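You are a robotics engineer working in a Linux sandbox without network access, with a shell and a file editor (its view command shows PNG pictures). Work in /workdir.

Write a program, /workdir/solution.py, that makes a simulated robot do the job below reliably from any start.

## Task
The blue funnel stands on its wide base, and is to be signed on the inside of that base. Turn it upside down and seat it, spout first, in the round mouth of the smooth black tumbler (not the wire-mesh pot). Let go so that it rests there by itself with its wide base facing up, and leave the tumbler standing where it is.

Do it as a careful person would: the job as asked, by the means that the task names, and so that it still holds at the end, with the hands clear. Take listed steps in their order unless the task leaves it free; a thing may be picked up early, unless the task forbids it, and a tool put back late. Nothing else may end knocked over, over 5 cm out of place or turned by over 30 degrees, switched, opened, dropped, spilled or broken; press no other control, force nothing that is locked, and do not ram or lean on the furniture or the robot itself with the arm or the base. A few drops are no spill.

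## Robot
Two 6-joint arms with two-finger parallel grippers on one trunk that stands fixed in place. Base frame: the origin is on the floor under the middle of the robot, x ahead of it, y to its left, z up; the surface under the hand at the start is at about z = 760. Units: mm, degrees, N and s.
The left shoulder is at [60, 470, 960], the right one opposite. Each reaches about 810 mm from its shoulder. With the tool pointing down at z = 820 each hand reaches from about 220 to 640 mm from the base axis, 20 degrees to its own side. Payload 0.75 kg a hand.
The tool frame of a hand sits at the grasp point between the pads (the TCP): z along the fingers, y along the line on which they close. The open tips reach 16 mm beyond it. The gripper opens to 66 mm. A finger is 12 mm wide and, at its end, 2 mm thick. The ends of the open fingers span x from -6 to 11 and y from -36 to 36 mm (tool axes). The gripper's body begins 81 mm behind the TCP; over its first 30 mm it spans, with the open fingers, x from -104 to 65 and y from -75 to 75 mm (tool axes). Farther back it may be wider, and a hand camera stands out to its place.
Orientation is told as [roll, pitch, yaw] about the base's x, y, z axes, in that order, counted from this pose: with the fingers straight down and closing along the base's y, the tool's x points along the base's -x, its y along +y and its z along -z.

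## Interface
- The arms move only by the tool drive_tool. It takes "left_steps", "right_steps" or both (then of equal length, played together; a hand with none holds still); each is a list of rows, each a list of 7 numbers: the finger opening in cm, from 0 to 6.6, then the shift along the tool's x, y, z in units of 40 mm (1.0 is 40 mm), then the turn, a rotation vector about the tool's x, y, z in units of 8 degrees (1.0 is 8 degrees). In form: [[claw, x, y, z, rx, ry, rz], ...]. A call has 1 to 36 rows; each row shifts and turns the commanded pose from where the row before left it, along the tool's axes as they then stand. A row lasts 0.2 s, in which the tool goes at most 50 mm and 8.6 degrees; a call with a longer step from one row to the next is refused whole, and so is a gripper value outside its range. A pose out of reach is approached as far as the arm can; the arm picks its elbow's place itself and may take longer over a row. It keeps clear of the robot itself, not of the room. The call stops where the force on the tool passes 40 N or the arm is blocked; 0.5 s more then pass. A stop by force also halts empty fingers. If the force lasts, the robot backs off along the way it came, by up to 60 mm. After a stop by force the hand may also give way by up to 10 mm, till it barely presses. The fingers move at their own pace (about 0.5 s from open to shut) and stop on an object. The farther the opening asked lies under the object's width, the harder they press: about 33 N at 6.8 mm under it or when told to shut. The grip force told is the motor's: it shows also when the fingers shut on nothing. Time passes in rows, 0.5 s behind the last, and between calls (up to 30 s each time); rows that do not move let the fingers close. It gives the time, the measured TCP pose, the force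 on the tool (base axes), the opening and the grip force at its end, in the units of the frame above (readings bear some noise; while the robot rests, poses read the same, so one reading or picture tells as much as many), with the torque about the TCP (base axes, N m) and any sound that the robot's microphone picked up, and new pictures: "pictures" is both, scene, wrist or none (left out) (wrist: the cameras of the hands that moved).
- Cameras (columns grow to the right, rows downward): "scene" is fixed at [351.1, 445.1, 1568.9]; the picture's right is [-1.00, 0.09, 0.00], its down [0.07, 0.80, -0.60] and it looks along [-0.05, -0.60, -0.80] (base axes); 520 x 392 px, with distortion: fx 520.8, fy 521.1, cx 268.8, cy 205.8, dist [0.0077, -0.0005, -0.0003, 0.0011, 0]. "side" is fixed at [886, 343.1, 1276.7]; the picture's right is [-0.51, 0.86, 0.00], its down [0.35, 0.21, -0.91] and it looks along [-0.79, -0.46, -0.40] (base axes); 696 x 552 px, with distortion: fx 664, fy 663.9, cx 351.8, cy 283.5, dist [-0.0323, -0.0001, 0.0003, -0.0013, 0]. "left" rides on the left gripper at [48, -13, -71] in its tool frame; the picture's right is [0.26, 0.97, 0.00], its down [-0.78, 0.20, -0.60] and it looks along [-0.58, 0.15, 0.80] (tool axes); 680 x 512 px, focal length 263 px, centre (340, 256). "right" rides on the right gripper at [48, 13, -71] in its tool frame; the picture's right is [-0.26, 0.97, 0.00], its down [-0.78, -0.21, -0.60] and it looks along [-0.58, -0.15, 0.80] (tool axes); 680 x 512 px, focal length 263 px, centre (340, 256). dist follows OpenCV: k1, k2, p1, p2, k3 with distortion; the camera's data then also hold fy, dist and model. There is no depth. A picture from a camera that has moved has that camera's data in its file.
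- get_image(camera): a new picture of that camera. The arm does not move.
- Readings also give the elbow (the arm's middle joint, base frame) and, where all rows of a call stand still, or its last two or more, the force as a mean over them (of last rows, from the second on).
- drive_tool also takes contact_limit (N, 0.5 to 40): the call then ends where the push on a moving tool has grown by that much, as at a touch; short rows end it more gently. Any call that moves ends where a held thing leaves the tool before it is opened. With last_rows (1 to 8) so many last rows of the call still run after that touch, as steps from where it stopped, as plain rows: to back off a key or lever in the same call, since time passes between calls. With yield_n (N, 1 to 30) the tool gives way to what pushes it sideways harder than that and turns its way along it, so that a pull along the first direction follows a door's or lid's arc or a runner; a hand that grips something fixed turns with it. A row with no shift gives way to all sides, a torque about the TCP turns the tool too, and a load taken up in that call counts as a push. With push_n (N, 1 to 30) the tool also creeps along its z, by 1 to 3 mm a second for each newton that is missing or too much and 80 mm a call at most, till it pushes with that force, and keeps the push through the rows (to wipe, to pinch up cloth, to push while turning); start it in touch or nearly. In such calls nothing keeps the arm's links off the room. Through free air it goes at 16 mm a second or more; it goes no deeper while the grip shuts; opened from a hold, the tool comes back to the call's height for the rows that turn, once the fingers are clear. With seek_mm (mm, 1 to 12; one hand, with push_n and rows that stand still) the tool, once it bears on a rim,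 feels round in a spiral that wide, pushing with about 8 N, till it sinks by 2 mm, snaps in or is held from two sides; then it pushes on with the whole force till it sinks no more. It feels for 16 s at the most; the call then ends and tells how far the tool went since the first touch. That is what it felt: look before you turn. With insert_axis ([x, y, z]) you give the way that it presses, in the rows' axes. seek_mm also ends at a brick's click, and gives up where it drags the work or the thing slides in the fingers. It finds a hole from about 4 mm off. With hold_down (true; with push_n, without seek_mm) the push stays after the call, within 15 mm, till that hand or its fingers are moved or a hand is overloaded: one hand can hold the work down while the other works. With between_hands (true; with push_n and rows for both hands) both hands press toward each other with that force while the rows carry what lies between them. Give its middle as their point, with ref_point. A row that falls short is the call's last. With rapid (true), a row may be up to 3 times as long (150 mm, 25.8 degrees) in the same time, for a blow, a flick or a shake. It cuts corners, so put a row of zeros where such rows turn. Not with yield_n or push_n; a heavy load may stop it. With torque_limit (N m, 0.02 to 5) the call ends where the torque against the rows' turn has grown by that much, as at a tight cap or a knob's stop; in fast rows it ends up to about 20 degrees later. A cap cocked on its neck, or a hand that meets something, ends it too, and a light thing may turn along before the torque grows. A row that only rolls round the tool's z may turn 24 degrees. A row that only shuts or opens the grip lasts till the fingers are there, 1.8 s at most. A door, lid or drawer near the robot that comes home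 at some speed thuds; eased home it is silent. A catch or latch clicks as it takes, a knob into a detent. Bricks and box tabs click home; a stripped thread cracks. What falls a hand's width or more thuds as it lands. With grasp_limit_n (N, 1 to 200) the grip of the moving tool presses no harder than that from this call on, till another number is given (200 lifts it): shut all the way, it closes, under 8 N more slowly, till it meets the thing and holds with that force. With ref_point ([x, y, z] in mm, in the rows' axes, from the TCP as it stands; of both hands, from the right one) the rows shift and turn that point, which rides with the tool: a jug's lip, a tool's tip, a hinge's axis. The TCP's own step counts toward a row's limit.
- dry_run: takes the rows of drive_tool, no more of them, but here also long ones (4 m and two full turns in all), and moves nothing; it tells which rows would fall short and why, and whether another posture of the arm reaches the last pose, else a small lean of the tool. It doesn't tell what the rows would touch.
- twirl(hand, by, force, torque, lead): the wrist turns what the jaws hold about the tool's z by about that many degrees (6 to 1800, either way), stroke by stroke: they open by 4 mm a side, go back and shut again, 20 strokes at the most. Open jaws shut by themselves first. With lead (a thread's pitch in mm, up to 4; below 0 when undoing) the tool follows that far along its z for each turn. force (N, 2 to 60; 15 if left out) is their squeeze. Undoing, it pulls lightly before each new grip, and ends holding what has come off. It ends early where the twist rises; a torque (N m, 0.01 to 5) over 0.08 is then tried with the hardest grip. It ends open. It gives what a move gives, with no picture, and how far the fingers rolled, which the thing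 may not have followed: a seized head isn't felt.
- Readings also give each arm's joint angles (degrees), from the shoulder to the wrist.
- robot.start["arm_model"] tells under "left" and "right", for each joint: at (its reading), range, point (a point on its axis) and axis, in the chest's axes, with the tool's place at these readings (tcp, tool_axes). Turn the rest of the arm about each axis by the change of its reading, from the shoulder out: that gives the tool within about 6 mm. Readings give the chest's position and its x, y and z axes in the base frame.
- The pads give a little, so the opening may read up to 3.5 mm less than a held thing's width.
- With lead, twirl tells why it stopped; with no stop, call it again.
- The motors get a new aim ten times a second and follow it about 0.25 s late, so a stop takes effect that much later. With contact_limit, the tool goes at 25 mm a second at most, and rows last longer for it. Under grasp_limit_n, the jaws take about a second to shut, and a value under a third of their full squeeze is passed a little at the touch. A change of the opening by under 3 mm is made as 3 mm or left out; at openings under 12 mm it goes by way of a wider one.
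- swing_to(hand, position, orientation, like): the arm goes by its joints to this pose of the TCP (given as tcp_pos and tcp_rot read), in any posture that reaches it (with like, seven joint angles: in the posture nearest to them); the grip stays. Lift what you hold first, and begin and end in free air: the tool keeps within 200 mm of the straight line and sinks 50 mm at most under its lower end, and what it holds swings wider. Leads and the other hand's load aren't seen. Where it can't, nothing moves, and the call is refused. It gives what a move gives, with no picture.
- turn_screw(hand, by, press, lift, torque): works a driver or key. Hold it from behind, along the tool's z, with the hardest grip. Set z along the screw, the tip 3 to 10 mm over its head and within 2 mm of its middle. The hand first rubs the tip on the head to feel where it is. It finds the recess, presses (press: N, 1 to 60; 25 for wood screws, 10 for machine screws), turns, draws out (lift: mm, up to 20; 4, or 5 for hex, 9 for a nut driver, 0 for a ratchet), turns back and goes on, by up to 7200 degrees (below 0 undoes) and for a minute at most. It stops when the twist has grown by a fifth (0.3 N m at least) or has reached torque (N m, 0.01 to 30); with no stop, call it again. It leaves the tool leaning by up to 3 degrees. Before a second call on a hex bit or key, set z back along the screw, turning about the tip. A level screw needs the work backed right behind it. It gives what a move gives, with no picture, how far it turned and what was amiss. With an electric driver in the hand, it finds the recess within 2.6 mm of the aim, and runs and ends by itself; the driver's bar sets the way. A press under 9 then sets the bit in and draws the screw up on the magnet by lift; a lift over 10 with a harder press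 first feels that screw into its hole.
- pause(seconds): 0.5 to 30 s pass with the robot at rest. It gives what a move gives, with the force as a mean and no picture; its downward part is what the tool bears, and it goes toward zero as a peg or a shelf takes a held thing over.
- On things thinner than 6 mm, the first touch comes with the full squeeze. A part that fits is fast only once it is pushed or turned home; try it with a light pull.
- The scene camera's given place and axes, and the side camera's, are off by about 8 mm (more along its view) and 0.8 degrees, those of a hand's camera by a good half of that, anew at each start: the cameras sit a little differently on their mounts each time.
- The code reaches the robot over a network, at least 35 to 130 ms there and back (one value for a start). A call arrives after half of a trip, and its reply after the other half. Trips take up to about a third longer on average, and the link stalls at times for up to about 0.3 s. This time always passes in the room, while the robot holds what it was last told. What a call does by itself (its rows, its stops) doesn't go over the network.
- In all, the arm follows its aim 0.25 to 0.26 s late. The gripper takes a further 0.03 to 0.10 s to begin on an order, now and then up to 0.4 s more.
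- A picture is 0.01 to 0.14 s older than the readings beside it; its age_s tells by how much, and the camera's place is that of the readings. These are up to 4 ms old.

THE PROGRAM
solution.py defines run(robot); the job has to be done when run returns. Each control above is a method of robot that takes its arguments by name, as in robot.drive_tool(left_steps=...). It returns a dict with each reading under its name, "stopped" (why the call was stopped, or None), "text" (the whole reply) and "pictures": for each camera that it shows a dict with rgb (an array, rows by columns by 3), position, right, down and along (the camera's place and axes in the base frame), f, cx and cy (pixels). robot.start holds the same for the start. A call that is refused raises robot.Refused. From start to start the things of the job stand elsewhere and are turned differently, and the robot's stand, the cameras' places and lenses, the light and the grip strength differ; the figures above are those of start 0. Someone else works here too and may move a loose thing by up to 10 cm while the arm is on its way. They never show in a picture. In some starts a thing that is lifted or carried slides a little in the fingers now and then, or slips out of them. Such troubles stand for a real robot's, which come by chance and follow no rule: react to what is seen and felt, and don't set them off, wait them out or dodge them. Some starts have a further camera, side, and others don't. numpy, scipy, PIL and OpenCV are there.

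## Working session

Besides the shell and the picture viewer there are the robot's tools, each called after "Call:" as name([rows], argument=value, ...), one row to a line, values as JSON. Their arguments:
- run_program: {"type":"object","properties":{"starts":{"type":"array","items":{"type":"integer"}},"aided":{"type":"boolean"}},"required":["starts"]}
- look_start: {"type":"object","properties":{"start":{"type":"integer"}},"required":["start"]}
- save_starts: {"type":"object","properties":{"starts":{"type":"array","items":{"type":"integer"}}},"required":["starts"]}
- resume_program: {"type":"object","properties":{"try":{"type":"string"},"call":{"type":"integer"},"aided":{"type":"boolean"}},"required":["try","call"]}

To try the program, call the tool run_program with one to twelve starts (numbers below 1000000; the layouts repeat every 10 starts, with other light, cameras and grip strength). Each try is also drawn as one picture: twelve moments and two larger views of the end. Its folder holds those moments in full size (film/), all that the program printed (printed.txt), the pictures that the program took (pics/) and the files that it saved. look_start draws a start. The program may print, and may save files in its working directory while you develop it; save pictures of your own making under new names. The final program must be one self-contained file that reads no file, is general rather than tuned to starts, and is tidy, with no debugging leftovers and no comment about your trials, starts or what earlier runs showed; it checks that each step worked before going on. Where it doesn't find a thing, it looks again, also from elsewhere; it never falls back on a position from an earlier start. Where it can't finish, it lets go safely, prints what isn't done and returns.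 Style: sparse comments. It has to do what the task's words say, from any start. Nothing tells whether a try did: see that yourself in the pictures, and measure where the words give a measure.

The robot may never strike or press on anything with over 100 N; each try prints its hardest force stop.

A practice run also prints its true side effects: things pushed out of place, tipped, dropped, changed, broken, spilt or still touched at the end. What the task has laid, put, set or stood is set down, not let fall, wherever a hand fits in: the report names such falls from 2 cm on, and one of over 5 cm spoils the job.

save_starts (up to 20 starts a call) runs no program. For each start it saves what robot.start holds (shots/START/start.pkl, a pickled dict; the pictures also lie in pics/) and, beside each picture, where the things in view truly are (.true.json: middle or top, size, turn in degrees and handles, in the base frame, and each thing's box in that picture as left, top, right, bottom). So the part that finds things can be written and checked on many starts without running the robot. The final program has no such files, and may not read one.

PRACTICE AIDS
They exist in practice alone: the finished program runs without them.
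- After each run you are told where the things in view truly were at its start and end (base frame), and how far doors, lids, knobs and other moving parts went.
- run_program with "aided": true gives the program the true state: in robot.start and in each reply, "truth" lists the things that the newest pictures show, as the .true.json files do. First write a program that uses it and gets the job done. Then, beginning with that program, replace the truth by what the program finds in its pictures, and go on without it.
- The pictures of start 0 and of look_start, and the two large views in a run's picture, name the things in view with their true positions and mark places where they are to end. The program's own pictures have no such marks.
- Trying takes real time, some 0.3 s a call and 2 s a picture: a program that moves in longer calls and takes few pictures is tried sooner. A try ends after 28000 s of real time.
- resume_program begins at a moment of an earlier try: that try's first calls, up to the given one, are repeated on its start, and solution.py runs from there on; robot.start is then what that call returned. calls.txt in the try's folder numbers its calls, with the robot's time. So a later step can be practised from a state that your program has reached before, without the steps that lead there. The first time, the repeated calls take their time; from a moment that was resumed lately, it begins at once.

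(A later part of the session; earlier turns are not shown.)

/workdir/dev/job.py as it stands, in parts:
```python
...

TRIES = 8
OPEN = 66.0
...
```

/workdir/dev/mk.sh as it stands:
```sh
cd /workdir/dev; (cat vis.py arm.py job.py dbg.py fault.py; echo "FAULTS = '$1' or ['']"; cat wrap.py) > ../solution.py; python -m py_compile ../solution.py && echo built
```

Call:
run_program(starts=[4000,4011,4022,4033,4044,4056])

```text
start 4000: the program ran to its end; ended at 122 s after 109 calls; force stops 0; side effects: none; picture: runs/013_start4000/film.png
truly, at the start (base frame, mm): funnel middle [421.0, 122.0, 822.0], turned -78.0 degrees; black tumbler middle [430.0, -50.0, 823.0], turned 90.0 degrees; spare slat middle [555.0, 270.0, 762.0], turned 91.0 degrees; scrap board middle [615.0, 270.0, 766.0], turned 88.0 degrees
truly, at the end (base frame, mm): funnel middle [420.0, -51.0, 863.0], turned 180.0 degrees; black tumbler middle [430.0, -50.0, 823.0], turned 90.0 degrees; stapler arm middle [585.0, -278.0, 801.0], turned to -0.0 degrees (shut 0.0, open 9.0); stapler middle [585.0, -280.0, 776.0], turned 98.0 degrees; spare slat middle [555.0, 270.0, 762.0], turned 91.0 degrees; glue nozzle cap middle [675.0, -430.0, 896.0], turned -110.0 degrees; scrap board middle [615.0, 270.0, 766.0], turned 88.0 degrees; pencil middle [390.0, 510.0, 764.0], turned 110.0 degrees; binder clip handle middle [662.0, -189.0, 779.0], turned to -0.0 degrees (shut 0.0, open 42.0); binder clip middle [664.0, -188.0, 767.0], turned 110.0 degrees; marker pen middle [461.0, 545.0, 769.0], turned -76.0 degrees; white glue bottle middle [675.0, -430.0, 823.0], turned -110.0 degrees; bamboo skewer middle [674.0, 260.0, 761.0], turned 90.0 degrees
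truly, parts that move: stapler arm turns from 0 (shut) to 9 (open) degrees: -0 at the start, -0 to -0 on the way, -0 at the end; binder clip handle turns from 0 (shut) to 42 (open) degrees: -0 at the start, -0 to -0 on the way, -0 at the end; binder clip handle turns from 0 (shut) to 42 (open) degrees: -0 at the start, -0 to -0 on the way, -0 at the end; binder clip handle turns from 0 (shut) to 42 (open) degrees: -0 at the start, -0 to -0 on the way, -0 at the end; left glasses arm turns from 0 (shut) to 72 (open) degrees: 0 at the start, 0 to 0 on the way, 0 at the end
#10 leftTrouble: the funnel has moved
Trouble: the left arm stopped: FAULT A 0.55
The funnel rests in the tumbler.

start 4011: the program ran to its end; ended at 110 s after 101 calls; force stops 0; side effects: none; picture: runs/013_start4011/film.png
truly, at the start (base frame, mm): funnel middle [471.0, 205.0, 822.0], turned -75.0 degrees; black tumbler middle [480.0, -100.0, 823.0], turned 90.0 degrees; spare slat middle [605.0, 220.0, 762.0], turned 91.0 degrees; pencil middle [440.0, 460.0, 764.0], turned 110.0 degrees
truly, at the end (base frame, mm): funnel middle [468.0, -101.0, 864.0], turned -173.0 degrees; black tumbler middle [480.0, -100.0, 823.0], turned 90.0 degrees; stapler arm middle [635.0, -329.0, 801.0], turned to -0.0 degrees (shut 0.0, open 9.0); pencil middle [440.0, 460.0, 764.0], turned 110.0 degrees; stapler middle [635.0, -330.0, 776.0], turned 98.0 degrees; spare slat middle [605.0, 220.0, 762.0], turned 91.0 degrees; marker pen middle [511.0, 495.0, 769.0], turned -76.0 degrees; scrap board middle [665.0, 220.0, 766.0], turned 88.0 degrees; marker cap middle [499.0, 544.0, 769.0], turned -76.0 degrees; binder clip handle middle [712.0, -239.0, 779.0], turned to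 -0.0 degrees (shut 0.0, open 42.0)
truly, parts that move: stapler arm turns from 0 (shut) to 9 (open) degrees: -0 at the start, -0 to -0 on the way, -0 at the end; binder clip handle turns from 0 (shut) to 42 (open) degrees: -0 at the start, -0 to -0 on the way, -0 at the end; binder clip handle turns from 0 (shut) to 42 (open) degrees: -0 at the start, -0 to -0 on the way, -0 at the end; binder clip handle turns from 0 (shut) to 42 (open) degrees: -0 at the start, -0 to -0 on the way, -0 at the end; left glasses arm turns from 0 (shut) to 72 (open) degrees: 0 at the start, 0 to 0 on the way, 0 at the end
Trouble: the left arm stopped: FAULT A 0.38
The funnel rests in the tumbler.

start 4022: the program ran to its end; ended at 109 s after 97 calls; force stops 0; side effects: none; picture: runs/013_start4022/film.png
truly, at the start (base frame, mm): funnel middle [473.0, 220.0, 822.0], turned 114.0 degrees; black tumbler middle [480.0, -50.0, 823.0], turned 90.0 degrees; spare slat middle [605.0, 270.0, 762.0], turned 91.0 degrees; pencil middle [440.0, 510.0, 764.0], turned 110.0 degrees; scrap board middle [665.0, 270.0, 766.0], turned 88.0 degrees
truly, at the end (base frame, mm): funnel middle [489.0, -50.0, 863.0], turned 2.0 degrees; black tumbler middle [480.0, -50.0, 823.0], turned 90.0 degrees; stapler arm middle [635.0, -279.0, 801.0], turned to -0.0 degrees (shut 0.0, open 9.0); stapler middle [635.0, -280.0, 776.0], turned 98.0 degrees; spare slat middle [605.0, 270.0, 762.0], turned 91.0 degrees; pencil middle [440.0, 510.0, 764.0], turned 110.0 degrees; glue nozzle cap middle [725.0, -430.0, 896.0], turned -110.0 degrees; scrap board middle [665.0, 270.0, 766.0], turned 88.0 degrees; binder clip handle middle [712.0, -189.0, 779.0], turned to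 -0.0 degrees (shut 0.0, open 42.0); marker pen middle [511.0, 545.0, 769.0], turned -76.0 degrees
truly, parts that move: stapler arm turns from 0 (shut) to 9 (open) degrees: -0 at the start, -0 to -0 on the way, -0 at the end; binder clip handle turns from 0 (shut) to 42 (open) degrees: -0 at the start, -0 to -0 on the way, -0 at the end; left glasses arm turns from 0 (shut) to 72 (open) degrees: 0 at the start, 0 to 0 on the way, 0 at the end
Trouble: the left arm stopped: FAULT A 0.47
The funnel rests in the tumbler.

start 4033: the program ran to its end; ended at 118 s after 96 calls; force stops 0; side effects: none; picture: runs/013_start4033/film.png
truly, at the start (base frame, mm): funnel middle [402.0, 79.0, 822.0], turned 13.0 degrees; black tumbler middle [480.0, -100.0, 823.0], turned 90.0 degrees
truly, at the end (base frame, mm): funnel middle [479.0, -90.0, 863.0], turned 100.0 degrees; black tumbler middle [480.0, -100.0, 823.0], turned 90.0 degrees; pencil middle [440.0, 460.0, 764.0], turned 110.0 degrees; stapler arm middle [635.0, -329.0, 801.0], turned to -0.0 degrees (shut 0.0, open 9.0); spare slat middle [605.0, 220.0, 762.0], turned 91.0 degrees; stapler middle [635.0, -330.0, 776.0], turned 98.0 degrees; marker pen middle [511.0, 495.0, 769.0], turned -76.0 degrees; scrap board middle [665.0, 220.0, 766.0], turned 88.0 degrees; marker cap middle [499.0, 544.0, 769.0], turned -76.0 degrees
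truly, parts that move: stapler arm turns from 0 (shut) to 9 (open) degrees: -0 at the start, -0 to -0 on the way, -0 at the end; binder clip handle turns from 0 (shut) to 42 (open) degrees: -0 at the start, -0 to -0 on the way, -0 at the end; left glasses arm turns from 0 (shut) to 72 (open) degrees: 0 at the start, 0 to 0 on the way, 0 at the end
Trouble: the left arm stopped: FAULT A 0.54
The funnel rests in the tumbler.

start 4044: the program ran to its end; ended at 130 s after 111 calls; force stops 0; side effects: none; picture: runs/013_start4044/film.png
truly, at the start (base frame, mm): funnel middle [366.0, 76.0, 822.0], turned -165.0 degrees; black tumbler middle [430.0, -250.0, 823.0], turned 90.0 degrees; pencil middle [390.0, 310.0, 764.0], turned 110.0 degrees; spare slat middle [555.0, 70.0, 762.0], turned 91.0 degrees; marker pen middle [461.0, 345.0, 769.0], turned -76.0 degrees
truly, at the end (base frame, mm): funnel middle [437.0, -259.0, 863.0], turned -62.0 degrees; black tumbler middle [430.0, -250.0, 823.0], turned 90.0 degrees; pencil middle [390.0, 310.0, 764.0], turned 110.0 degrees; marker pen middle [461.0, 345.0, 769.0], turned -76.0 degrees; marker cap middle [449.0, 394.0, 769.0], turned -76.0 degrees; sanding block middle [580.0, 330.0, 775.0], turned 105.0 degrees; spare slat middle [555.0, 70.0, 762.0], turned 91.0 degrees; stapler arm middle [585.0, -479.0, 801.0], turned to -0.0 degrees (shut 0.0, open 9.0); stapler middle [585.0, -480.0, 776.0], turned 98.0 degrees; scrap board middle [615.0, 70.0, 766.0], turned 88.0 degrees; binder clip handle middle [662.0, -389.0, 779.0], turned to -0.0 degrees (shut 0.0, open 42.0); binder clip middle [664.0, -389.0, 767.0], turned 110.0 degrees
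truly, parts that move: stapler arm turns from 0 (shut) to 9 (open) degrees: -0 at the start, -0 to -0 on the way, -0 at the end; binder clip handle turns from 0 (shut) to 42 (open) degrees: -0 at the start, -0 to -0 on the way, -0 at the end; left glasses arm turns from 0 (shut) to 72 (open) degrees: 0 at the start, 0 to 0 on the way, 0 at the end
#10 leftTrouble: the funnel has moved
Trouble: the left arm stopped: FAULT A 0.40
The funnel rests in the tumbler.

start 4056: the program ran to its end; ended at 291 s after 255 calls; force stops 0; side effects: funnel is still touched; picture: runs/013_start4056/film.png
truly, at the start (base frame, mm): funnel middle [329.0, 170.0, 822.0], turned -122.0 degrees; black tumbler middle [430.0, 0.0, 823.0], turned 90.0 degrees; stapler arm middle [585.0, -228.0, 801.0], turned to -0.0 degrees (shut 0.0, open 9.0)
truly, at the end (base frame, mm): funnel middle [258.0, -233.0, 762.0], turned -67.0 degrees; black tumbler middle [431.0, 2.0, 823.0], turned 90.0 degrees; stapler arm middle [585.0, -228.0, 801.0], turned to -0.0 degrees (shut 0.0, open 9.0); spare slat middle [555.0, 320.0, 762.0], turned 91.0 degrees; glue nozzle cap middle [675.0, -380.0, 896.0], turned -110.0 degrees; stapler middle [585.0, -230.0, 776.0], turned 98.0 degrees; scrap board middle [615.0, 320.0, 766.0], turned 88.0 degrees; white glue bottle middle [675.0, -380.0, 823.0], turned -110.0 degrees; glue stick cap middle [635.0, -500.0, 842.0], turned -70.0 degrees; bone folder middle [555.0, -465.0, 763.0], turned 96.0 degrees; bamboo skewer middle [674.0, 310.0, 761.0], turned 90.0 degrees; pencil middle [390.0, 560.0, 764.0], turned 110.0 degrees; binder clip handle middle [662.0, -139.0, 779.0], turned to -0.0 degrees (shut 0.0, open 42.0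); bamboo skewer middle [689.0, 291.0, 761.0], turned 89.0 degrees; binder clip middle [664.0, -138.0, 767.0], turned 110.0 degrees; eraser middle [690.0, -280.0, 766.0], turned 120.0 degrees
truly, parts that move: stapler arm turns from 0 (shut) to 9 (open) degrees: -0 at the start, -0 to -0 on the way, -0 at the end; binder clip handle turns from 0 (shut) to 42 (open) degrees: -0 at the start, -0 to -0 on the way, -0 at the end; binder clip handle turns from 0 (shut) to 42 (open) degrees: -0 at the start, -0 to -0 on the way, -0 at the end; binder clip handle turns from 0 (shut) to 42 (open) degrees: -0 at the start, -0 to -0 on the way, -0 at the end
Trouble: the left arm stopped: FAULT B 0.83
#53 rightTrouble: the right hand's camera does not show the funnel where it should be
#86 rightTrouble: the right hand's camera does not show the funnel where it should be
#119 rightTrouble: the right hand's camera does not show the funnel where it should be
#152 rightTrouble: the right hand's camera does not show the funnel where it should be
#185 rightTrouble: the right hand's camera does not show the funnel where it should be
#218 rightTrouble: the right hand's camera does not show the funnel where it should be
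#251 rightTrouble: the right hand's camera does not show the funnel where it should be
Not done: the funnel is not seated in the tumbler.
```

```bash
cd /workdir/dev; cut -c1-200 ../runs/013_start4056/full.txt | sed -n 14,62p
```

```text
Trouble: the left arm stopped: FAULT B 0.83
  #20 t27.5 l n2 p[476.  69. 997.] q[25. 37. 80. 87. 73.  9.] F[-6.  4.  3.] gap 66.1/0.1  
  #21 t31.2 l n15 p[ 382.  256. 1070.] q[33.  6. 81.  0. 94. 34.] F[16. -9.  5.] gap 66.1/0.1  
  #22 t32.4 r n3 p[ 380. -261. 1076.] q[33.  5. 81.  0. 95. 33.] F[6. 2. 1.] gap 66.1/0.2  
  #23 scene  #24 right  #25 left  #26 side  #27 t36.9 l n4 p[ 376.  200. 1079.] q[40. 11. 72.  0. 96. 40.] F[-12.  12.  -9.] gap 66.1/0.1  
  #28 left  #29 scene  #30 side  #31 t40.8 r n4 p[ 378. -203. 1082.] q[40. 11. 72.  0. 97. 40.] F[-14. -12. -11.] gap 66.1/0.0  
  #32 right  #33 scene  #34 side  #35 t44.1 l n6 p[ 428.  172. 1083.] q[ 45.  13.  71. -14.  82.  45.] F[-6.  6. -0.] gap 66.1/0.2  
  #36 left  #37 scene  #38 side  #39 t48.4 r n6 p[ 429. -173. 1088.] q[ 44.  12.  71. -13.  82.  45.] F[2. 2. 7.] gap 66.1/0.0  
  #40 right  #41 scene  #42 side  #43 t52.2 l n7 p[ 302.  166. 1069.] q[52.  6. 80. -0. 94. 52.] F[ 11. -13.   4.] gap 66.1/0.0  
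  #44 left  #45 scene  #46 side  #47 t55.4 r n7 p[ 304. -168. 1075.] q[51.  6. 80.  0. 94. 51.] F[13. 15.  6.] gap 66.1/0.0  
  #48 right  #49 scene  #50 side    found [ 191.1 -197.6  813.7] [ 0.9 -0.1 -0.4] tab [0.2 1.  0.1] tumbler [428.4   1.  760. ]
  #51 t60.9 l n7 p[ 381.  257. 1071.] q[34.  6. 81.  0. 95. 34.] F[-3.  1. -8.] gap 66.1/0.0  
  #52 t64.9 r n17 p[ 159. -189.  944.] q[ 94.  -2. 125. -39.  72.  31.] F[0. 2. 7.] gap 66.1/0.1  
  #53 rightTrouble: the right hand's camera does not show the funnel where it should be
  #54 t66.4 l n3 p[ 381.  257. 1073.] q[34.  6. 80.  0. 95. 34.] F[-0. -1. -4.] gap 66.1/0.2  
  #55 t70.7 r n18 p[ 377. -262. 1083.] q[33.  4. 81.  1. 95. 32.] F[-14.  -9. -10.] gap 66.1/0.0  
  #56 scene  #57 right  #58 left  #59 side  #60 t74.2 l n4 p[ 378.  199. 1078.] q[40. 12. 71.  0. 97. 40.] F[-12.  13. -10.] gap 66.1/0.1  
  #61 left  #62 scene  #63 side  #64 t77.4 r n4 p[ 379. -203. 1083.] q[40. 11. 71.  1. 97. 40.] F[-15. -13. -12.] gap 66.1/0.2  
  #65 right  #66 scene  #67 side  #68 t80.7 l n6 p[ 429.  171. 1082.] q[ 45.  13.  71. -14.  82.  45.] F[-2.  2.  3.] gap 66.1/0.0  
  #69 left  #70 scene  #71 side  #72 t84.0 r n6 p[ 429. -172. 1088.] q[ 44.  12.  71. -13.  82.  45.] F[-3. -4.  2.] gap 66.1/0.0  
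  #73 right  #74 scene  #75 side  #76 t88.1 l n7 p[ 303.  167. 1071.] q[51.  6. 80. -0. 95. 52.] F[ 12. -13.   4.] gap 66.1/0.0  
  #77 left  #78 scene  #79 side  #80 t91.5 r n7 p[ 306. -168. 1074.] q[51.  6. 80.  0. 94. 51.] F[13. 15.  6.] gap 66.1/0.0  
  #81 right  #82 scene  #83 side    found [ 193.  -198.1  813.6] [ 0.9 -0.1 -0.4] tab [0.2 1.  0.1] tumbler [428.7   1.5 760. ]
  #84 t95.7 l n7 p[ 379.  258. 1070.] q[34.  6. 81.  0. 95. 34.] F[ 2. -3. -1.] gap 66.1/0.2  
  #85 t99.7 r n17 p[ 162. -189.  945.] q[ 94.  -3. 125. -39.  72.  31.] F[0. 2. 7.] gap 66.1/0.0  
  #86 rightTrouble: the right hand's camera does not show the funnel where it should be
  #87 t101.2 l n3 p[ 379.  258. 1071.] q[34.  6. 81.  0. 95. 34.] F[ 1. -2. -2.] gap 66.1/0.0  
  #88 t105.5 r n18 p[ 378. -263. 1082.] q[33.  4. 81.  0. 95. 32.] F[-13.  -7. -10.] gap 66.1/0.0  
  #89 scene  #90 right  #91 left  #92 side  #93 t109.5 l n4 p[ 377.  199. 1079.] q[40. 12. 71.  0. 97. 41.] F[-11.  12.  -9.] gap 66.1/0.0  
  #94 left  #95 scene  #96 side  #97 t112.8 r n4 p[ 378. -204. 1085.] q[40. 11. 71.  0. 98. 40.] F[-14. -13. -10.] gap 66.1/0.0  
  #98 right  #99 scene  #100 side  #101 t116.3 l n6 p[ 428.  170. 1083.] q[ 45.  13.  71. -14.  81.  45.] F[1. 1. 6.] gap 66.1/0.1  
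  #102 left  #103 scene  #104 side  #105 t120.6 r n6 p[ 429. -173. 1088.] q[ 44.  12.  71. -13.  82.  45.] F[3. 2. 7.] gap 66.1/0.0  
  #106 right  #107 scene  #108 side  #109 t125.2 l n7 p[ 304.  165. 1069.] q[52.  7. 80. -0. 94. 51.] F[ 12. -14.   4.] gap 66.1/0.0  
  #110 left  #111 scene  #112 side  #113 t128.9 r n7 p[ 302. -169. 1076.] q[51.  6. 80.  0. 94. 51.] F[12. 14.  6.] gap 66.1/0.0  
  #114 right  #115 scene  #116 side    found [ 197.5 -202.8  813.3] [ 0.9 -0.1 -0.3] tab [-0.3 -0.8 -0.5] tumbler [429.    1.2 760. ]
  #117 t134.2 l n7 p[ 380.  257. 1069.] q[34.  6. 81.  0. 95. 34.] F[ 1. -2. -1.] gap 66.1/0.0  
  #118 t138.2 r n17 p[ 162. -193.  945.] q[ 95.  -3. 127. -41.  72.  31.] F[-0.  2.  7.] gap 66.1/0.0  
  #119 rightTrouble: the right hand's camera does not show the funnel where it should be
  #120 t139.8 l n3 p[ 381.  257. 1070.] q[34.  6. 81.  0. 94. 34.] F[ 3. -2. -1.] gap 66.1/0.0  
  #121 t144.1 r n18 p[ 377. -261. 1083.] q[33.  4. 81.  1. 95. 33.] F[-10.  -6.  -6.] gap 66.1/0.2  
  #122 scene  #123 right  #124 left  #125 side  #126 t147.7 l n4 p[ 378.  200. 1079.] q[40. 12. 72.  0. 97. 40.] F[-12.  11.  -9.] gap 66.1/0.1  
  #127 left  #128 scene  #129 side  #130 t151.1 r n4 p[ 380. -204. 1085.] q[39. 11. 71.  1. 97. 39.] F[-12. -11.  -9.] gap 66.1/0.1  
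  #131 right  #132 scene  #133 side  #134 t154.7 l n6 p[ 429.  171. 1082.] q[ 45.  13.  71. -14.  82.  46.] F[-3.  4.  2.] gap 66.1/0.1  
  #135 left  #136 scene  #137 side  #138 t158.1 r n6 p[ 429. -173. 1089.] q[ 44.  12.  71. -13.  82.  45.] F[2. 1. 8.] gap 66.1/0.1  
  #139 right  #140 scene  #141 side  #142 t162.0 l n7 p[ 303.  164. 1069.] q[52.  7. 80. -0. 94. 52.] F[ 12. -14.   4.] gap 66.1/0.0  
  #143 left  #144 scene  #145 side  #146 t165.3 r n7 p[ 305. -169. 1075.] q[51.  6. 80.  0. 95. 51.] F[12. 15.  6.] gap 66.1/0.1  
  #147 right  #148 scene  #149 side    found [ 190.3 -198.5  813.5] [ 0.9 -0.1 -0.4] tab [ 0.1  1.  -0.1] tumbler [428.8   1.2 760. ]
  #150 t170.0 l n7 p[ 380.  258. 1071.] q[34.  6. 81.  0. 95. 34.] F[-3.  1. -8.] gap 66.1/0.1  
  #151 t174.0 r n17 p[ 163. -190.  946.] q[ 93.  -3. 125. -38.  71.  29.] F[-0.  2.  8.] gap 66.1/0.0  
```

View /workdir/runs/013_start4056/film.png

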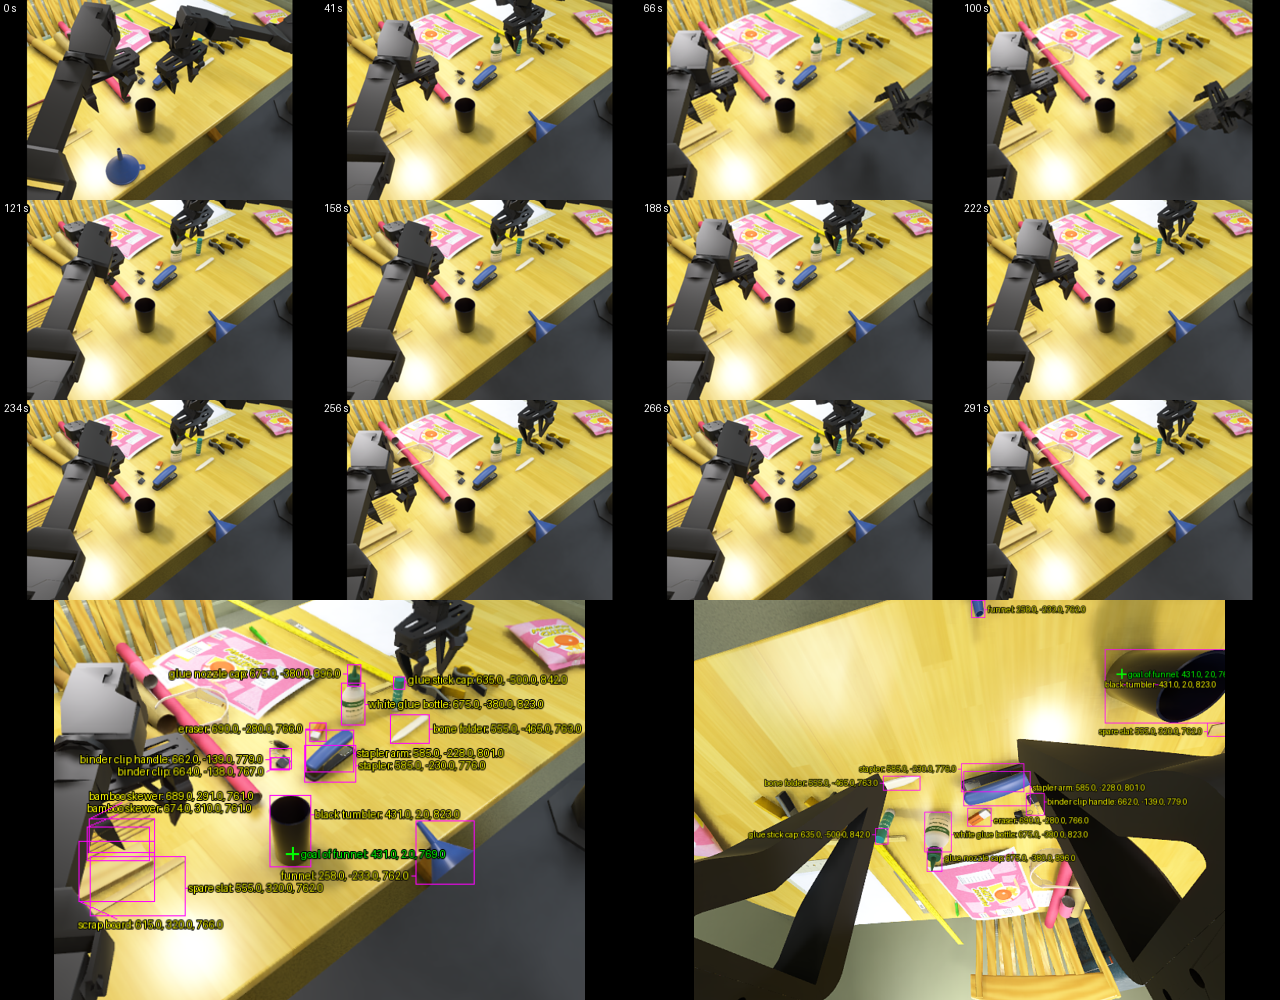

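```bash
cd /workdir/dev; sed -i 's/^TRIES = 8/TRIES = 5/' job.py; sh mk.sh BC
```

```text
built
```

Call:
run_program(starts=[5001,5012,5023,5034,5045,5057,5068,5079])

```text
start 5001: the program ran to its end; ended at 113 s after 104 calls; force stops 0; side effects: none; picture: runs/014_start5001/film.png
truly, at the start (base frame, mm): funnel middle [471.0, 205.0, 822.0], turned -75.0 degrees; black tumbler middle [480.0, -100.0, 823.0], turned 90.0 degrees
truly, at the end (base frame, mm): funnel middle [469.0, -97.0, 863.0], turned 165.0 degrees; black tumbler middle [480.0, -100.0, 823.0], turned 90.0 degrees; stapler arm middle [635.0, -329.0, 801.0], turned to -0.0 degrees (shut 0.0, open 9.0); pencil middle [440.0, 460.0, 764.0], turned 110.0 degrees; stapler middle [635.0, -330.0, 776.0], turned 98.0 degrees; spare slat middle [605.0, 220.0, 762.0], turned 91.0 degrees; marker pen middle [511.0, 495.0, 769.0], turned -76.0 degrees; scrap board middle [665.0, 220.0, 766.0], turned 88.0 degrees; marker cap middle [499.0, 544.0, 769.0], turned -76.0 degrees; binder clip handle middle [712.0, -239.0, 779.0], turned to -0.0 degrees (shut 0.0, open 42.0)
truly, parts that move: stapler arm turns from 0 (shut) to 9 (open) degrees: -0 at the start, -0 to -0 on the way, -0 at the end; binder clip handle turns from 0 (shut) to 42 (open) degrees: -0 at the start, -0 to -0 on the way, -0 at the end; left glasses arm turns from 0 (shut) to 72 (open) degrees: 0 at the start, 0 to 0 on the way, 0 at the end
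Trouble: the left arm stopped: FAULT B 0.63
The funnel rests in the tumbler.

start 5012: the program ran to its end; ended at 219 s after 228 calls; force stops 0; side effects: funnel on the floor; picture: runs/014_start5012/film.png
truly, at the start (base frame, mm): funnel middle [473.0, 220.0, 822.0], turned 114.0 degrees; black tumbler middle [480.0, -50.0, 823.0], turned 90.0 degrees
truly, at the end (base frame, mm): black tumbler middle [480.0, -50.0, 823.0], turned 90.0 degrees; stapler arm middle [635.0, -278.0, 801.0], turned to -0.0 degrees (shut 0.0, open 9.0); spare slat middle [605.0, 270.0, 762.0], turned 91.0 degrees; stapler middle [635.0, -280.0, 776.0], turned 98.0 degrees; pencil middle [440.0, 510.0, 764.0], turned 110.0 degrees; scrap board middle [665.0, 270.0, 766.0], turned 88.0 degrees; glue nozzle cap middle [725.0, -430.0, 896.0], turned -110.0 degrees; marker pen middle [511.0, 545.0, 769.0], turned -76.0 degrees
truly, parts that move: stapler arm turns from 0 (shut) to 9 (open) degrees: -0 at the start, -0 to -0 on the way, -0 at the end; binder clip handle turns from 0 (shut) to 42 (open) degrees: -0 at the start, -0 to -0 on the way, -0 at the end; binder clip handle turns from 0 (shut) to 42 (open) degrees: -0 at the start, -0 to -0 on the way, -0 at the end; binder clip handle turns from 0 (shut) to 42 (open) degrees: -0 at the start, -0 to -0 on the way, -0 at the end
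Trouble: the right arm stopped: FAULT C 0.84
#86 sideTrouble: the funnel is not to be seen
#132 sideTrouble: the funnel is not to be seen
#178 sideTrouble: the funnel is not to be seen
#224 sideTrouble: the funnel is not to be seen
Not done: the funnel is not seated in the tumbler.

start 5023: the program ran to its end; ended at 151 s after 119 calls; force stops 0; side effects: none; picture: runs/014_start5023/film.png
truly, at the start (base frame, mm): funnel middle [402.0, 79.0, 822.0], turned 13.0 degrees; black tumbler middle [480.0, -100.0, 823.0], turned 90.0 degrees
truly, at the end (base frame, mm): funnel middle [465.0, -92.0, 863.0], turned 79.0 degrees; black tumbler middle [464.0, -104.0, 823.0], turned 90.0 degrees; pencil middle [440.0, 460.0, 764.0], turned 110.0 degrees; spare slat middle [605.0, 220.0, 762.0], turned 91.0 degrees; stapler arm middle [635.0, -329.0, 801.0], turned to -0.0 degrees (shut 0.0, open 9.0); marker pen middle [511.0, 495.0, 769.0], turned -76.0 degrees; stapler middle [635.0, -330.0, 776.0], turned 98.0 degrees; scrap board middle [665.0, 220.0, 766.0], turned 88.0 degrees; marker cap middle [499.0, 544.0, 769.0], turned -76.0 degrees; sanding block middle [630.0, 480.0, 775.0], turned 105.0 degrees
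truly, parts that move: stapler arm turns from 0 (shut) to 9 (open) degrees: -0 at the start, -0 to -0 on the way, -0 at the end; binder clip handle turns from 0 (shut) to 42 (open) degrees: -0 at the start, -0 to -0 on the way, -0 at the end; left glasses arm turns from 0 (shut) to 72 (open) degrees: 0 at the start, 0 to 0 on the way, 0 at the end; binder clip handle turns from 0 (shut) to 42 (open) degrees: -0 at the start, -0 to -0 on the way, -0 at the end; binder clip handle turns from 0 (shut) to 42 (open) degrees: -0 at the start, -0 to -0 on the way, -0 at the end; binder clip handle turns from 0 (shut) to 42 (open) degrees: -0 at the start, -0 to -0 on the way, -0 at the end
Trouble: the right arm stopped: FAULT C 0.33
#59 leftTrouble: out of the left arm's reach
#63 leftTrouble: out of the left arm's reach
#65 leftTrouble: out of the left arm's reach
Not done: the funnel is not seated in the tumbler.

start 5034: the program ran to its end; ended at 119 s after 102 calls; force stops 0; side effects: none; picture: runs/014_start5034/film.png
truly, at the start (base frame, mm): funnel middle [366.0, 76.0, 822.0], turned -165.0 degrees; black tumbler middle [430.0, -250.0, 823.0], turned 90.0 degrees; spare slat middle [555.0, 70.0, 762.0], turned 91.0 degrees; pencil middle [390.0, 310.0, 764.0], turned 110.0 degrees
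truly, at the end (base frame, mm): funnel middle [436.0, -258.0, 863.0], turned -78.0 degrees; black tumbler middle [430.0, -250.0, 823.0], turned 90.0 degrees; pencil middle [390.0, 310.0, 764.0], turned 110.0 degrees; marker pen middle [461.0, 345.0, 769.0], turned -76.0 degrees; marker cap middle [449.0, 394.0, 769.0], turned -76.0 degrees; sanding block middle [580.0, 330.0, 775.0], turned 105.0 degrees; spare slat middle [555.0, 70.0, 762.0], turned 91.0 degrees; stapler arm middle [585.0, -479.0, 801.0], turned to -0.0 degrees (shut 0.0, open 9.0); stapler middle [585.0, -480.0, 776.0], turned 98.0 degrees; scrap board middle [615.0, 70.0, 766.0], turned 88.0 degrees; binder clip handle middle [662.0, -389.0, 779.0], turned to -0.0 degrees (shut 0.0, open 42.0)
truly, parts that move: stapler arm turns from 0 (shut) to 9 (open) degrees: -0 at the start, -0 to -0 on the way, -0 at the end; binder clip handle turns from 0 (shut) to 42 (open) degrees: -0 at the start, -0 to -0 on the way, -0 at the end
Trouble: the left arm stopped: FAULT B 0.32
The funnel rests in the tumbler.

start 5045: the program ran to its end; ended at 126 s after 114 calls; force stops 0; side effects: none; picture: runs/014_start5045/film.png
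truly, at the start (base frame, mm): funnel middle [520.0, 189.0, 822.0], turned 71.0 degrees; black tumbler middle [530.0, -50.0, 823.0], turned 90.0 degrees
truly, at the end (base frame, mm): funnel middle [545.0, -7.0, 863.0], turned 64.0 degrees; black tumbler middle [538.0, -15.0, 823.0], turned 87.0 degrees; stapler arm middle [685.0, -279.0, 801.0], turned to -0.0 degrees (shut 0.0, open 9.0); pencil middle [490.0, 510.0, 764.0], turned 110.0 degrees; spare slat middle [655.0, 270.0, 762.0], turned 91.0 degrees; stapler middle [685.0, -280.0, 776.0], turned 98.0 degrees
truly, parts that move: stapler arm turns from 0 (shut) to 9 (open) degrees: -0 at the start, -0 to -0 on the way, -0 at the end; binder clip handle turns from 0 (shut) to 42 (open) degrees: -0 at the start, -0 to -0 on the way, -0 at the end; binder clip handle turns from 0 (shut) to 42 (open) degrees: -0 at the start, -0 to -0 on the way, -0 at the end; binder clip handle turns from 0 (shut) to 42 (open) degrees: -0 at the start, -0 to -0 on the way, -0 at the end; left glasses arm turns from 0 (shut) to 72 (open) degrees: 0 at the start, 0 to 0 on the way, 0 at the end
#10 leftTrouble: the funnel has moved
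Trouble: the right arm stopped: FAULT C 0.47
The funnel rests in the tumbler.

start 5057: the program ran to its end; ended at 118 s after 102 calls; force stops 0; side effects: none; picture: runs/014_start5057/film.png
truly, at the start (base frame, mm): funnel middle [456.0, 152.0, 822.0], turned 104.0 degrees; black tumbler middle [430.0, -50.0, 823.0], turned 90.0 degrees; spare slat middle [555.0, 270.0, 762.0], turned 91.0 degrees; scrap board middle [615.0, 270.0, 766.0], turned 88.0 degrees
truly, at the end (base frame, mm): funnel middle [440.0, -48.0, 863.0], turned 6.0 degrees; black tumbler middle [430.0, -50.0, 823.0], turned 90.0 degrees; stapler arm middle [585.0, -279.0, 801.0], turned to -0.0 degrees (shut 0.0, open 9.0); stapler middle [585.0, -280.0, 776.0], turned 98.0 degrees; spare slat middle [555.0, 270.0, 762.0], turned 91.0 degrees; glue nozzle cap middle [675.0, -430.0, 896.0], turned -110.0 degrees; scrap board middle [615.0, 270.0, 766.0], turned 88.0 degrees; pencil middle [390.0, 510.0, 764.0], turned 110.0 degrees; binder clip handle middle [662.0, -189.0, 779.0], turned to -0.0 degrees (shut 0.0, open 42.0); binder clip middle [664.0, -189.0, 767.0], turned 110.0 degrees; marker pen middle [461.0, 545.0, 769.0], turned -76.0 degrees; white glue bottle middle [675.0, -430.0, 823.0], turned -110.0 degrees; binder clip handle middle [705.0, -218.0, 779.0], turned to -0.0 degrees (shut 0.0, open 42.0); bamboo skewer middle [674.0, 259.0, 761.0], turned 90.0 degrees; eraser middle [690.0, -330.0, 766.0], turned 120.0 degrees
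truly, parts that move: stapler arm turns from 0 (shut) to 9 (open) degrees: -0 at the start, -0 to -0 on the way, -0 at the end; binder clip handle turns from 0 (shut) to 42 (open) degrees: -0 at the start, -0 to -0 on the way, -0 at the end; binder clip handle turns from 0 (shut) to 42 (open) degrees: -0 at the start, -0 to -0 on the way, -0 at the end; binder clip handle turns from 0 (shut) to 42 (open) degrees: -0 at the start, -0 to -0 on the way, -0 at the end; left glasses arm turns from 0 (shut) to 72 (open) degrees: 0 at the start, 0 to 0 on the way, 0 at the end
Trouble: the left arm stopped: FAULT B 0.37
The funnel rests in the tumbler.

start 5068: the program ran to its end; ended at 142 s after 113 calls; force stops 0; side effects: none; picture: runs/014_start5068/film.png
truly, at the start (base frame, mm): funnel middle [505.0, 210.0, 822.0], turned -97.0 degrees; black tumbler middle [530.0, -50.0, 823.0], turned 90.0 degrees
truly, at the end (base frame, mm): funnel middle [541.0, -46.0, 863.0], turned 21.0 degrees; black tumbler middle [532.0, -51.0, 823.0], turned 90.0 degrees; stapler arm middle [685.0, -279.0, 801.0], turned to -0.0 degrees (shut 0.0, open 9.0); pencil middle [490.0, 510.0, 764.0], turned 110.0 degrees; spare slat middle [655.0, 270.0, 762.0], turned 91.0 degrees; stapler middle [685.0, -280.0, 776.0], turned 98.0 degrees
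truly, parts that move: stapler arm turns from 0 (shut) to 9 (open) degrees: -0 at the start, -0 to -0 on the way, -0 at the end; binder clip handle turns from 0 (shut) to 42 (open) degrees: -0 at the start, -0 to -0 on the way, -0 at the end; binder clip handle turns from 0 (shut) to 42 (open) degrees: -0 at the start, -0 to -0 on the way, -0 at the end; binder clip handle turns from 0 (shut) to 42 (open) degrees: -0 at the start, -0 to -0 on the way, -0 at the end
Trouble: the right arm stopped: FAULT C 0.43
The funnel rests in the tumbler.

start 5079: the program ran to its end; ended at 193 s after 196 calls; force stops 0; side effects: funnel on the floor; picture: runs/014_start5079/film.png
truly, at the start (base frame, mm): funnel middle [416.0, 91.0, 822.0], turned 85.0 degrees; black tumbler middle [530.0, -50.0, 823.0], turned 90.0 degrees
truly, at the end (base frame, mm): black tumbler middle [530.0, -50.0, 823.0], turned 90.0 degrees; stapler arm middle [685.0, -278.0, 801.0], turned to -0.0 degrees (shut 0.0, open 9.0); pencil middle [490.0, 510.0, 764.0], turned 110.0 degrees; spare slat middle [655.0, 270.0, 762.0], turned 91.0 degrees; stapler middle [685.0, -280.0, 776.0], turned 98.0 degrees
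truly, parts that move: stapler arm turns from 0 (shut) to 9 (open) degrees: -0 at the start, -0 to -0 on the way, -0 at the end; binder clip handle turns from 0 (shut) to 42 (open) degrees: -0 at the start, -0 to -0 on the way, -0 at the end; binder clip handle turns from 0 (shut) to 42 (open) degrees: -0 at the start, -0 to -0 on the way, -0 at the end; binder clip handle turns from 0 (shut) to 42 (open) degrees: -0 at the start, -0 to -0 on the way, -0 at the end
#10 leftTrouble: the funnel has moved
Trouble: the right arm stopped: FAULT C 0.71
#100 sideTrouble: the funnel is not to be seen
#146 sideTrouble: the funnel is not to be seen
#192 sideTrouble: the funnel is not to be seen
Not done: the funnel is not seated in the tumbler.
```

```bash
cd /workdir/dev; sed -n '/FAULT/,$p' ../runs/014_start5023/full.txt | cut -c1-180 | head -64
```

```text
  #37 right  #38 t51.0 r n30 p[ 395.    9. 1064.] q[ 44.  25.  66.  39.  61. -11.] F[ 1.  0. -6.] gap 0.0/23.7 FAULT C 0.33 
Trouble: the right arm stopped: FAULT C 0.33
  #39 t52.3 l n3 p[ 380.  262. 1082.] q[33.  4. 81.  0. 95. 33.] F[-7.  6. -3.] gap 66.1/0.1  
  #40 t53.8 r n2 p[ 395.    9. 1065.] q[ 44.  25.  66.  39.  61. -11.] F[ 4.  4. -4.] gap 66.1/0.1  
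  #41 t55.6 r n6 p[ 386.  -46. 1110.] q[ 40.  15.  73.  40.  66. -13.] F[15. 15.  5.] gap 66.1/0.0  
  #42 t58.7 r n12 p[ 379. -257. 1088.] q[33.  4. 80.  1. 95. 33.] F[9. 7. 2.] gap 66.1/0.0  
  #43 scene  #44 right  #45 left  #46 side    found [594.7  70.7 812.8] [ 0.8 -0.4 -0.4] tab [ 0.1 -0.6  0.8] tumbler [ 470.  -109.8  760. ]
  #47 t62.7 r n3 p[ 378. -258. 1088.] q[33.  4. 80.  1. 95. 33.] F[7. 4. 0.] gap 66.1/0.1  
  #48 t67.3 l n20 p[592. 158. 912.] q[23. 34. 82. 52. 31. 83.] F[ 3. -0.  5.] gap 66.1/0.1  
  #49 left    miss [  3.8  -1.1 109.7] [-1.6 -0.1  0.4]
  #50 t69.7 l n7 p[614. 119. 870.] q[26. 45. 70. 48. 31. 88.] F[-18.   8.   2.] gap 66.1/0.2  
  #51 left    miss [ 2.9 -4.5 47.9] [-0.5  0.8 -0.4]
  #52 t71.4 l n4 p[628. 103. 854.] q[26. 51. 62. 46. 33. 92.] F[-20.   9.   3.] gap 66.1/0.0  
  #53 left    miss [ 1.1 -0.7 20.9] [ 0.1  0.5 -0.6]
  #54 t73.2 l n4 p[636.  88. 840.] q[27. 55. 56. 45. 34. 94.] F[-20.  10.   3.] gap 66.1/0.2  
  #55 left    miss [ 1.8 -1.7 -0.9] [ 0.4 -1.4  2.5]
  #56 t74.9 l n2 p[636.  88. 840.] q[27. 55. 56. 44. 34. 95.] F[-10.   7.   4.] gap 3.6/31.2  
  #57 left  #58 t78.0 l n11 p[ 615.  103. 1043.] q[ 27.  41.  42.  28.  59. 118.] F[-2.  1. -8.] gap 3.6/31.2  
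  #59 leftTrouble: out of the left arm's reach
  #60 t79.7 r n3 p[ 377. -259. 1089.] q[33.  4. 80.  1. 95. 33.] F[ 4.  3. -0.] gap 66.1/0.0  
  #61 left  #62 t81.3 l n3 p[ 614.  105. 1093.] q[ 27.  42.  32.  26.  65. 122.] F[-26.  12. -11.] gap 3.4/30.5  
  #63 leftTrouble: out of the left arm's reach
  #64 t82.9 r n3 p[ 377. -259. 1090.] q[33.  4. 80.  1. 95. 33.] F[4. 2. 0.] gap 66.1/0.0  
  #65 leftTrouble: out of the left arm's reach
  #66 t84.5 r n3 p[ 377. -259. 1090.] q[33.  3. 80.  1. 95. 33.] F[3. 3. 1.] gap 66.1/0.0  
  #67 t90.2 l n21 p[569.  49. 850.] q[34. 46. 73. 56. 23. 85.] F[ 2. -2.  5.] gap 3.6/31.1  
  #68 t92.1 l n2 p[569.  49. 849.] q[34. 46. 73. 55. 24. 85.] F[-1.  2. -1.] gap 65.5/0.0  
  #69 t97.5 l n24 p[ 382.  260. 1075.] q[33.  6. 80.  1. 95. 33.] F[13. -9.  5.] gap 65.5/0.0  
  #70 scene  #71 right  #72 left  #73 side    found [532.4  34.7 812.9] [ 0.8 -0.5 -0.4] tab [ 0.4  0.9 -0.2] tumbler [ 469.1 -109.6  760. ]
  #74 t102.4 l n3 p[ 381.  260. 1074.] q[33.  6. 80.  1. 95. 33.] F[10. -7.  3.] gap 65.5/0.0  
  #75 t105.6 r n13 p[466.  -4. 939.] q[ 61.  41.  64. -50.  59.  55.] F[3. 5. 6.] gap 66.1/0.0  
  #76 right    miss [ 16.5  -2.1 119.2] [ 2.3 -0.4 -3.1]
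  #77 t108.3 r n9 p[508. -11. 880.] q[ 58.  50.  58. -53.  56.  53.] F[-14. -21.   2.] gap 66.1/0.1  
  #78 right    miss [-0.5 -2.5 49.3] [-0.4 -1.5 -0.3]
  #79 t110.1 r n4 p[529. -14. 864.] q[ 56.  53.  56. -55.  53.  53.] F[-15. -21.   4.] gap 66.1/0.0  
  #80 right    miss [ 0.1  1.2 21.2] [0.  0.5 1.1]
  #81 t111.8 r n4 p[547. -12. 855.] q[ 54.  57.  51. -54.  53.  51.] F[-16. -20.   7.] gap 66.1/0.1  
  #82 right    miss [6.2 2.1 1.4] [0.2 0.9 0.3]
  #83 t114.4 r n8 p[543. -14. 846.] q[ 54.  58.  51. -53.  53.  52.] F[-18. -22.   4.] gap 66.1/0.1  
  #84 right    miss [-4.  -0.8 -1.5] [-0.2 -0.3 -1.3]
  #85 t116.1 r n2 p[545. -12. 846.] q[ 54.  58.  50. -53.  54.  52.] F[-1.  0.  3.] gap 4.1/30.9  
  #86 right  #87 t119.4 r n12 p[ 521.  -37. 1048.] q[ 55.  42.  41. -42.  73.  30.] F[ -2.  -5. -10.] gap 4.1/30.9  
  #88 right  #89 t123.2 r n14 p[ 461. -154. 1037.] q[29. 16. 79. 26. 67. 35.] F[18. 11.  4.] gap 4.1/31.3  
  #90 right  #91 t126.5 l n12 p[ 374.   44. 1064.] q[53. 10. 85.  1. 48. -1.] F[-8. 11. -3.] gap 65.5/0.1  
    reckon [ -0.8   2.4 124.9] axis [  0.6   1.5 -57.3]
  #92 right  #93 scene  #94 left  #95 side    met [('right', 0, 324, 327), ('right', 1, 191, 238), ('scene', 0, 244, 281), ('scene', 1, 229, 242), ('left', 0, 306, 315), ('left', 1
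    seat [  7.5  -4.3 134. ] axis [ -0.1   4.6 -57.1] held [ 2.7 48.1 13. ] [ -2.  -49.9  86.7] tumbler [ 461.4 -104.9  760. ]
  #96 t130.7 r n11 p[ 454. -152.  983.] q[31. 17. 87. 23. 57. 34.] F[4. 2. 6.] gap 4.0/31.0  
    reckon [ 0.4 -0.3 76.8] axis [  1.3   1.5 -57.3]
  #97 right  #98 scene  #99 left  #100 side    met [('right', 0, 321, 343), ('right', 1, 107, 175), ('scene', 0, 260, 267), ('scene', 1, 212, 225), ('left', 0, 227, 299), ('left', 
    seat [ 1.6  0.9 76.4] axis [  1.3   0.7 -57.3] held [ 2.7 47.7 11.4] [ -1.5 -50.8  86.1] tumbler [ 461.3 -105.2  760. ]
  #101 t133.7 r n4 p[ 453. -153.  963.] q[31. 18. 89. 23. 56. 33.] F[-1. -2.  3.] gap 4.0/31.0  
    reckon [ 0.3  0.3 55.7] axis [  0.3  -0.4 -57.3]
  #102 right  #103 scene  #104 left  #105 side    met [('right', 0, 323, 348), ('right', 1, 116, 153), ('scene', 0, 235, 245), ('scene', 1, 194, 203), ('left', 0, 218, 285), ('left
    seat [ 1.1 -0.7 55.1] axis [  0.7   0.2 -57.3] held [ 2.8 47.8 11.9] [ -1.4 -50.2  86.5] tumbler [ 460.1 -104.9  760. ]
  #106 t136.8 r n5 p[ 454. -150.  938.] q[32. 20. 90. 24. 53. 32.] F[4. 1. 6.] gap 4.0/30.5  
    reckon [ 2.2  2.8 29.5] axis [ -0.    0.1 -57.3]
  #107 right  #108 scene  #109 left  #110 side    met [('right', 0, 351, 354), ('scene', 0, 220, 223), ('scene', 1, 151, 159), ('left', 0, 235, 265), ('left', 1, 179, 185), ('side'
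    seat [ 1.6  1.5 29. ] axis [ -0.3  -0.4 -57.3] held [ 2.9 48.3 14.5] [ -2.2 -47.8  87.8] tumbler [ 460.6 -105.6  760. ]
  #111 t139.4 r n4 p[ 452. -151.  920.] q[32. 21. 93. 26. 50. 30.] F[5. 1. 8.] gap 4.0/31.1  
    reckon [ 0.1  0.9 10.9] axis [  0.2  -0.2 -57.3]
  #112 t140.7 r n3 p[ 451. -150.  910.] q[32. 22. 94. 27. 48. 29.] F[3. 2. 6.] gap 4.0/30.8  
    reckon [-1.8  1.7  0.5] axis [ -0.1   0.1 -57.3]
  #113 t142.1 r n2 p[ 450. -150.  909.] q[32. 22. 94. 27. 48. 29.] F[-1.  0.  4.] gap 66.1/0.0  
```

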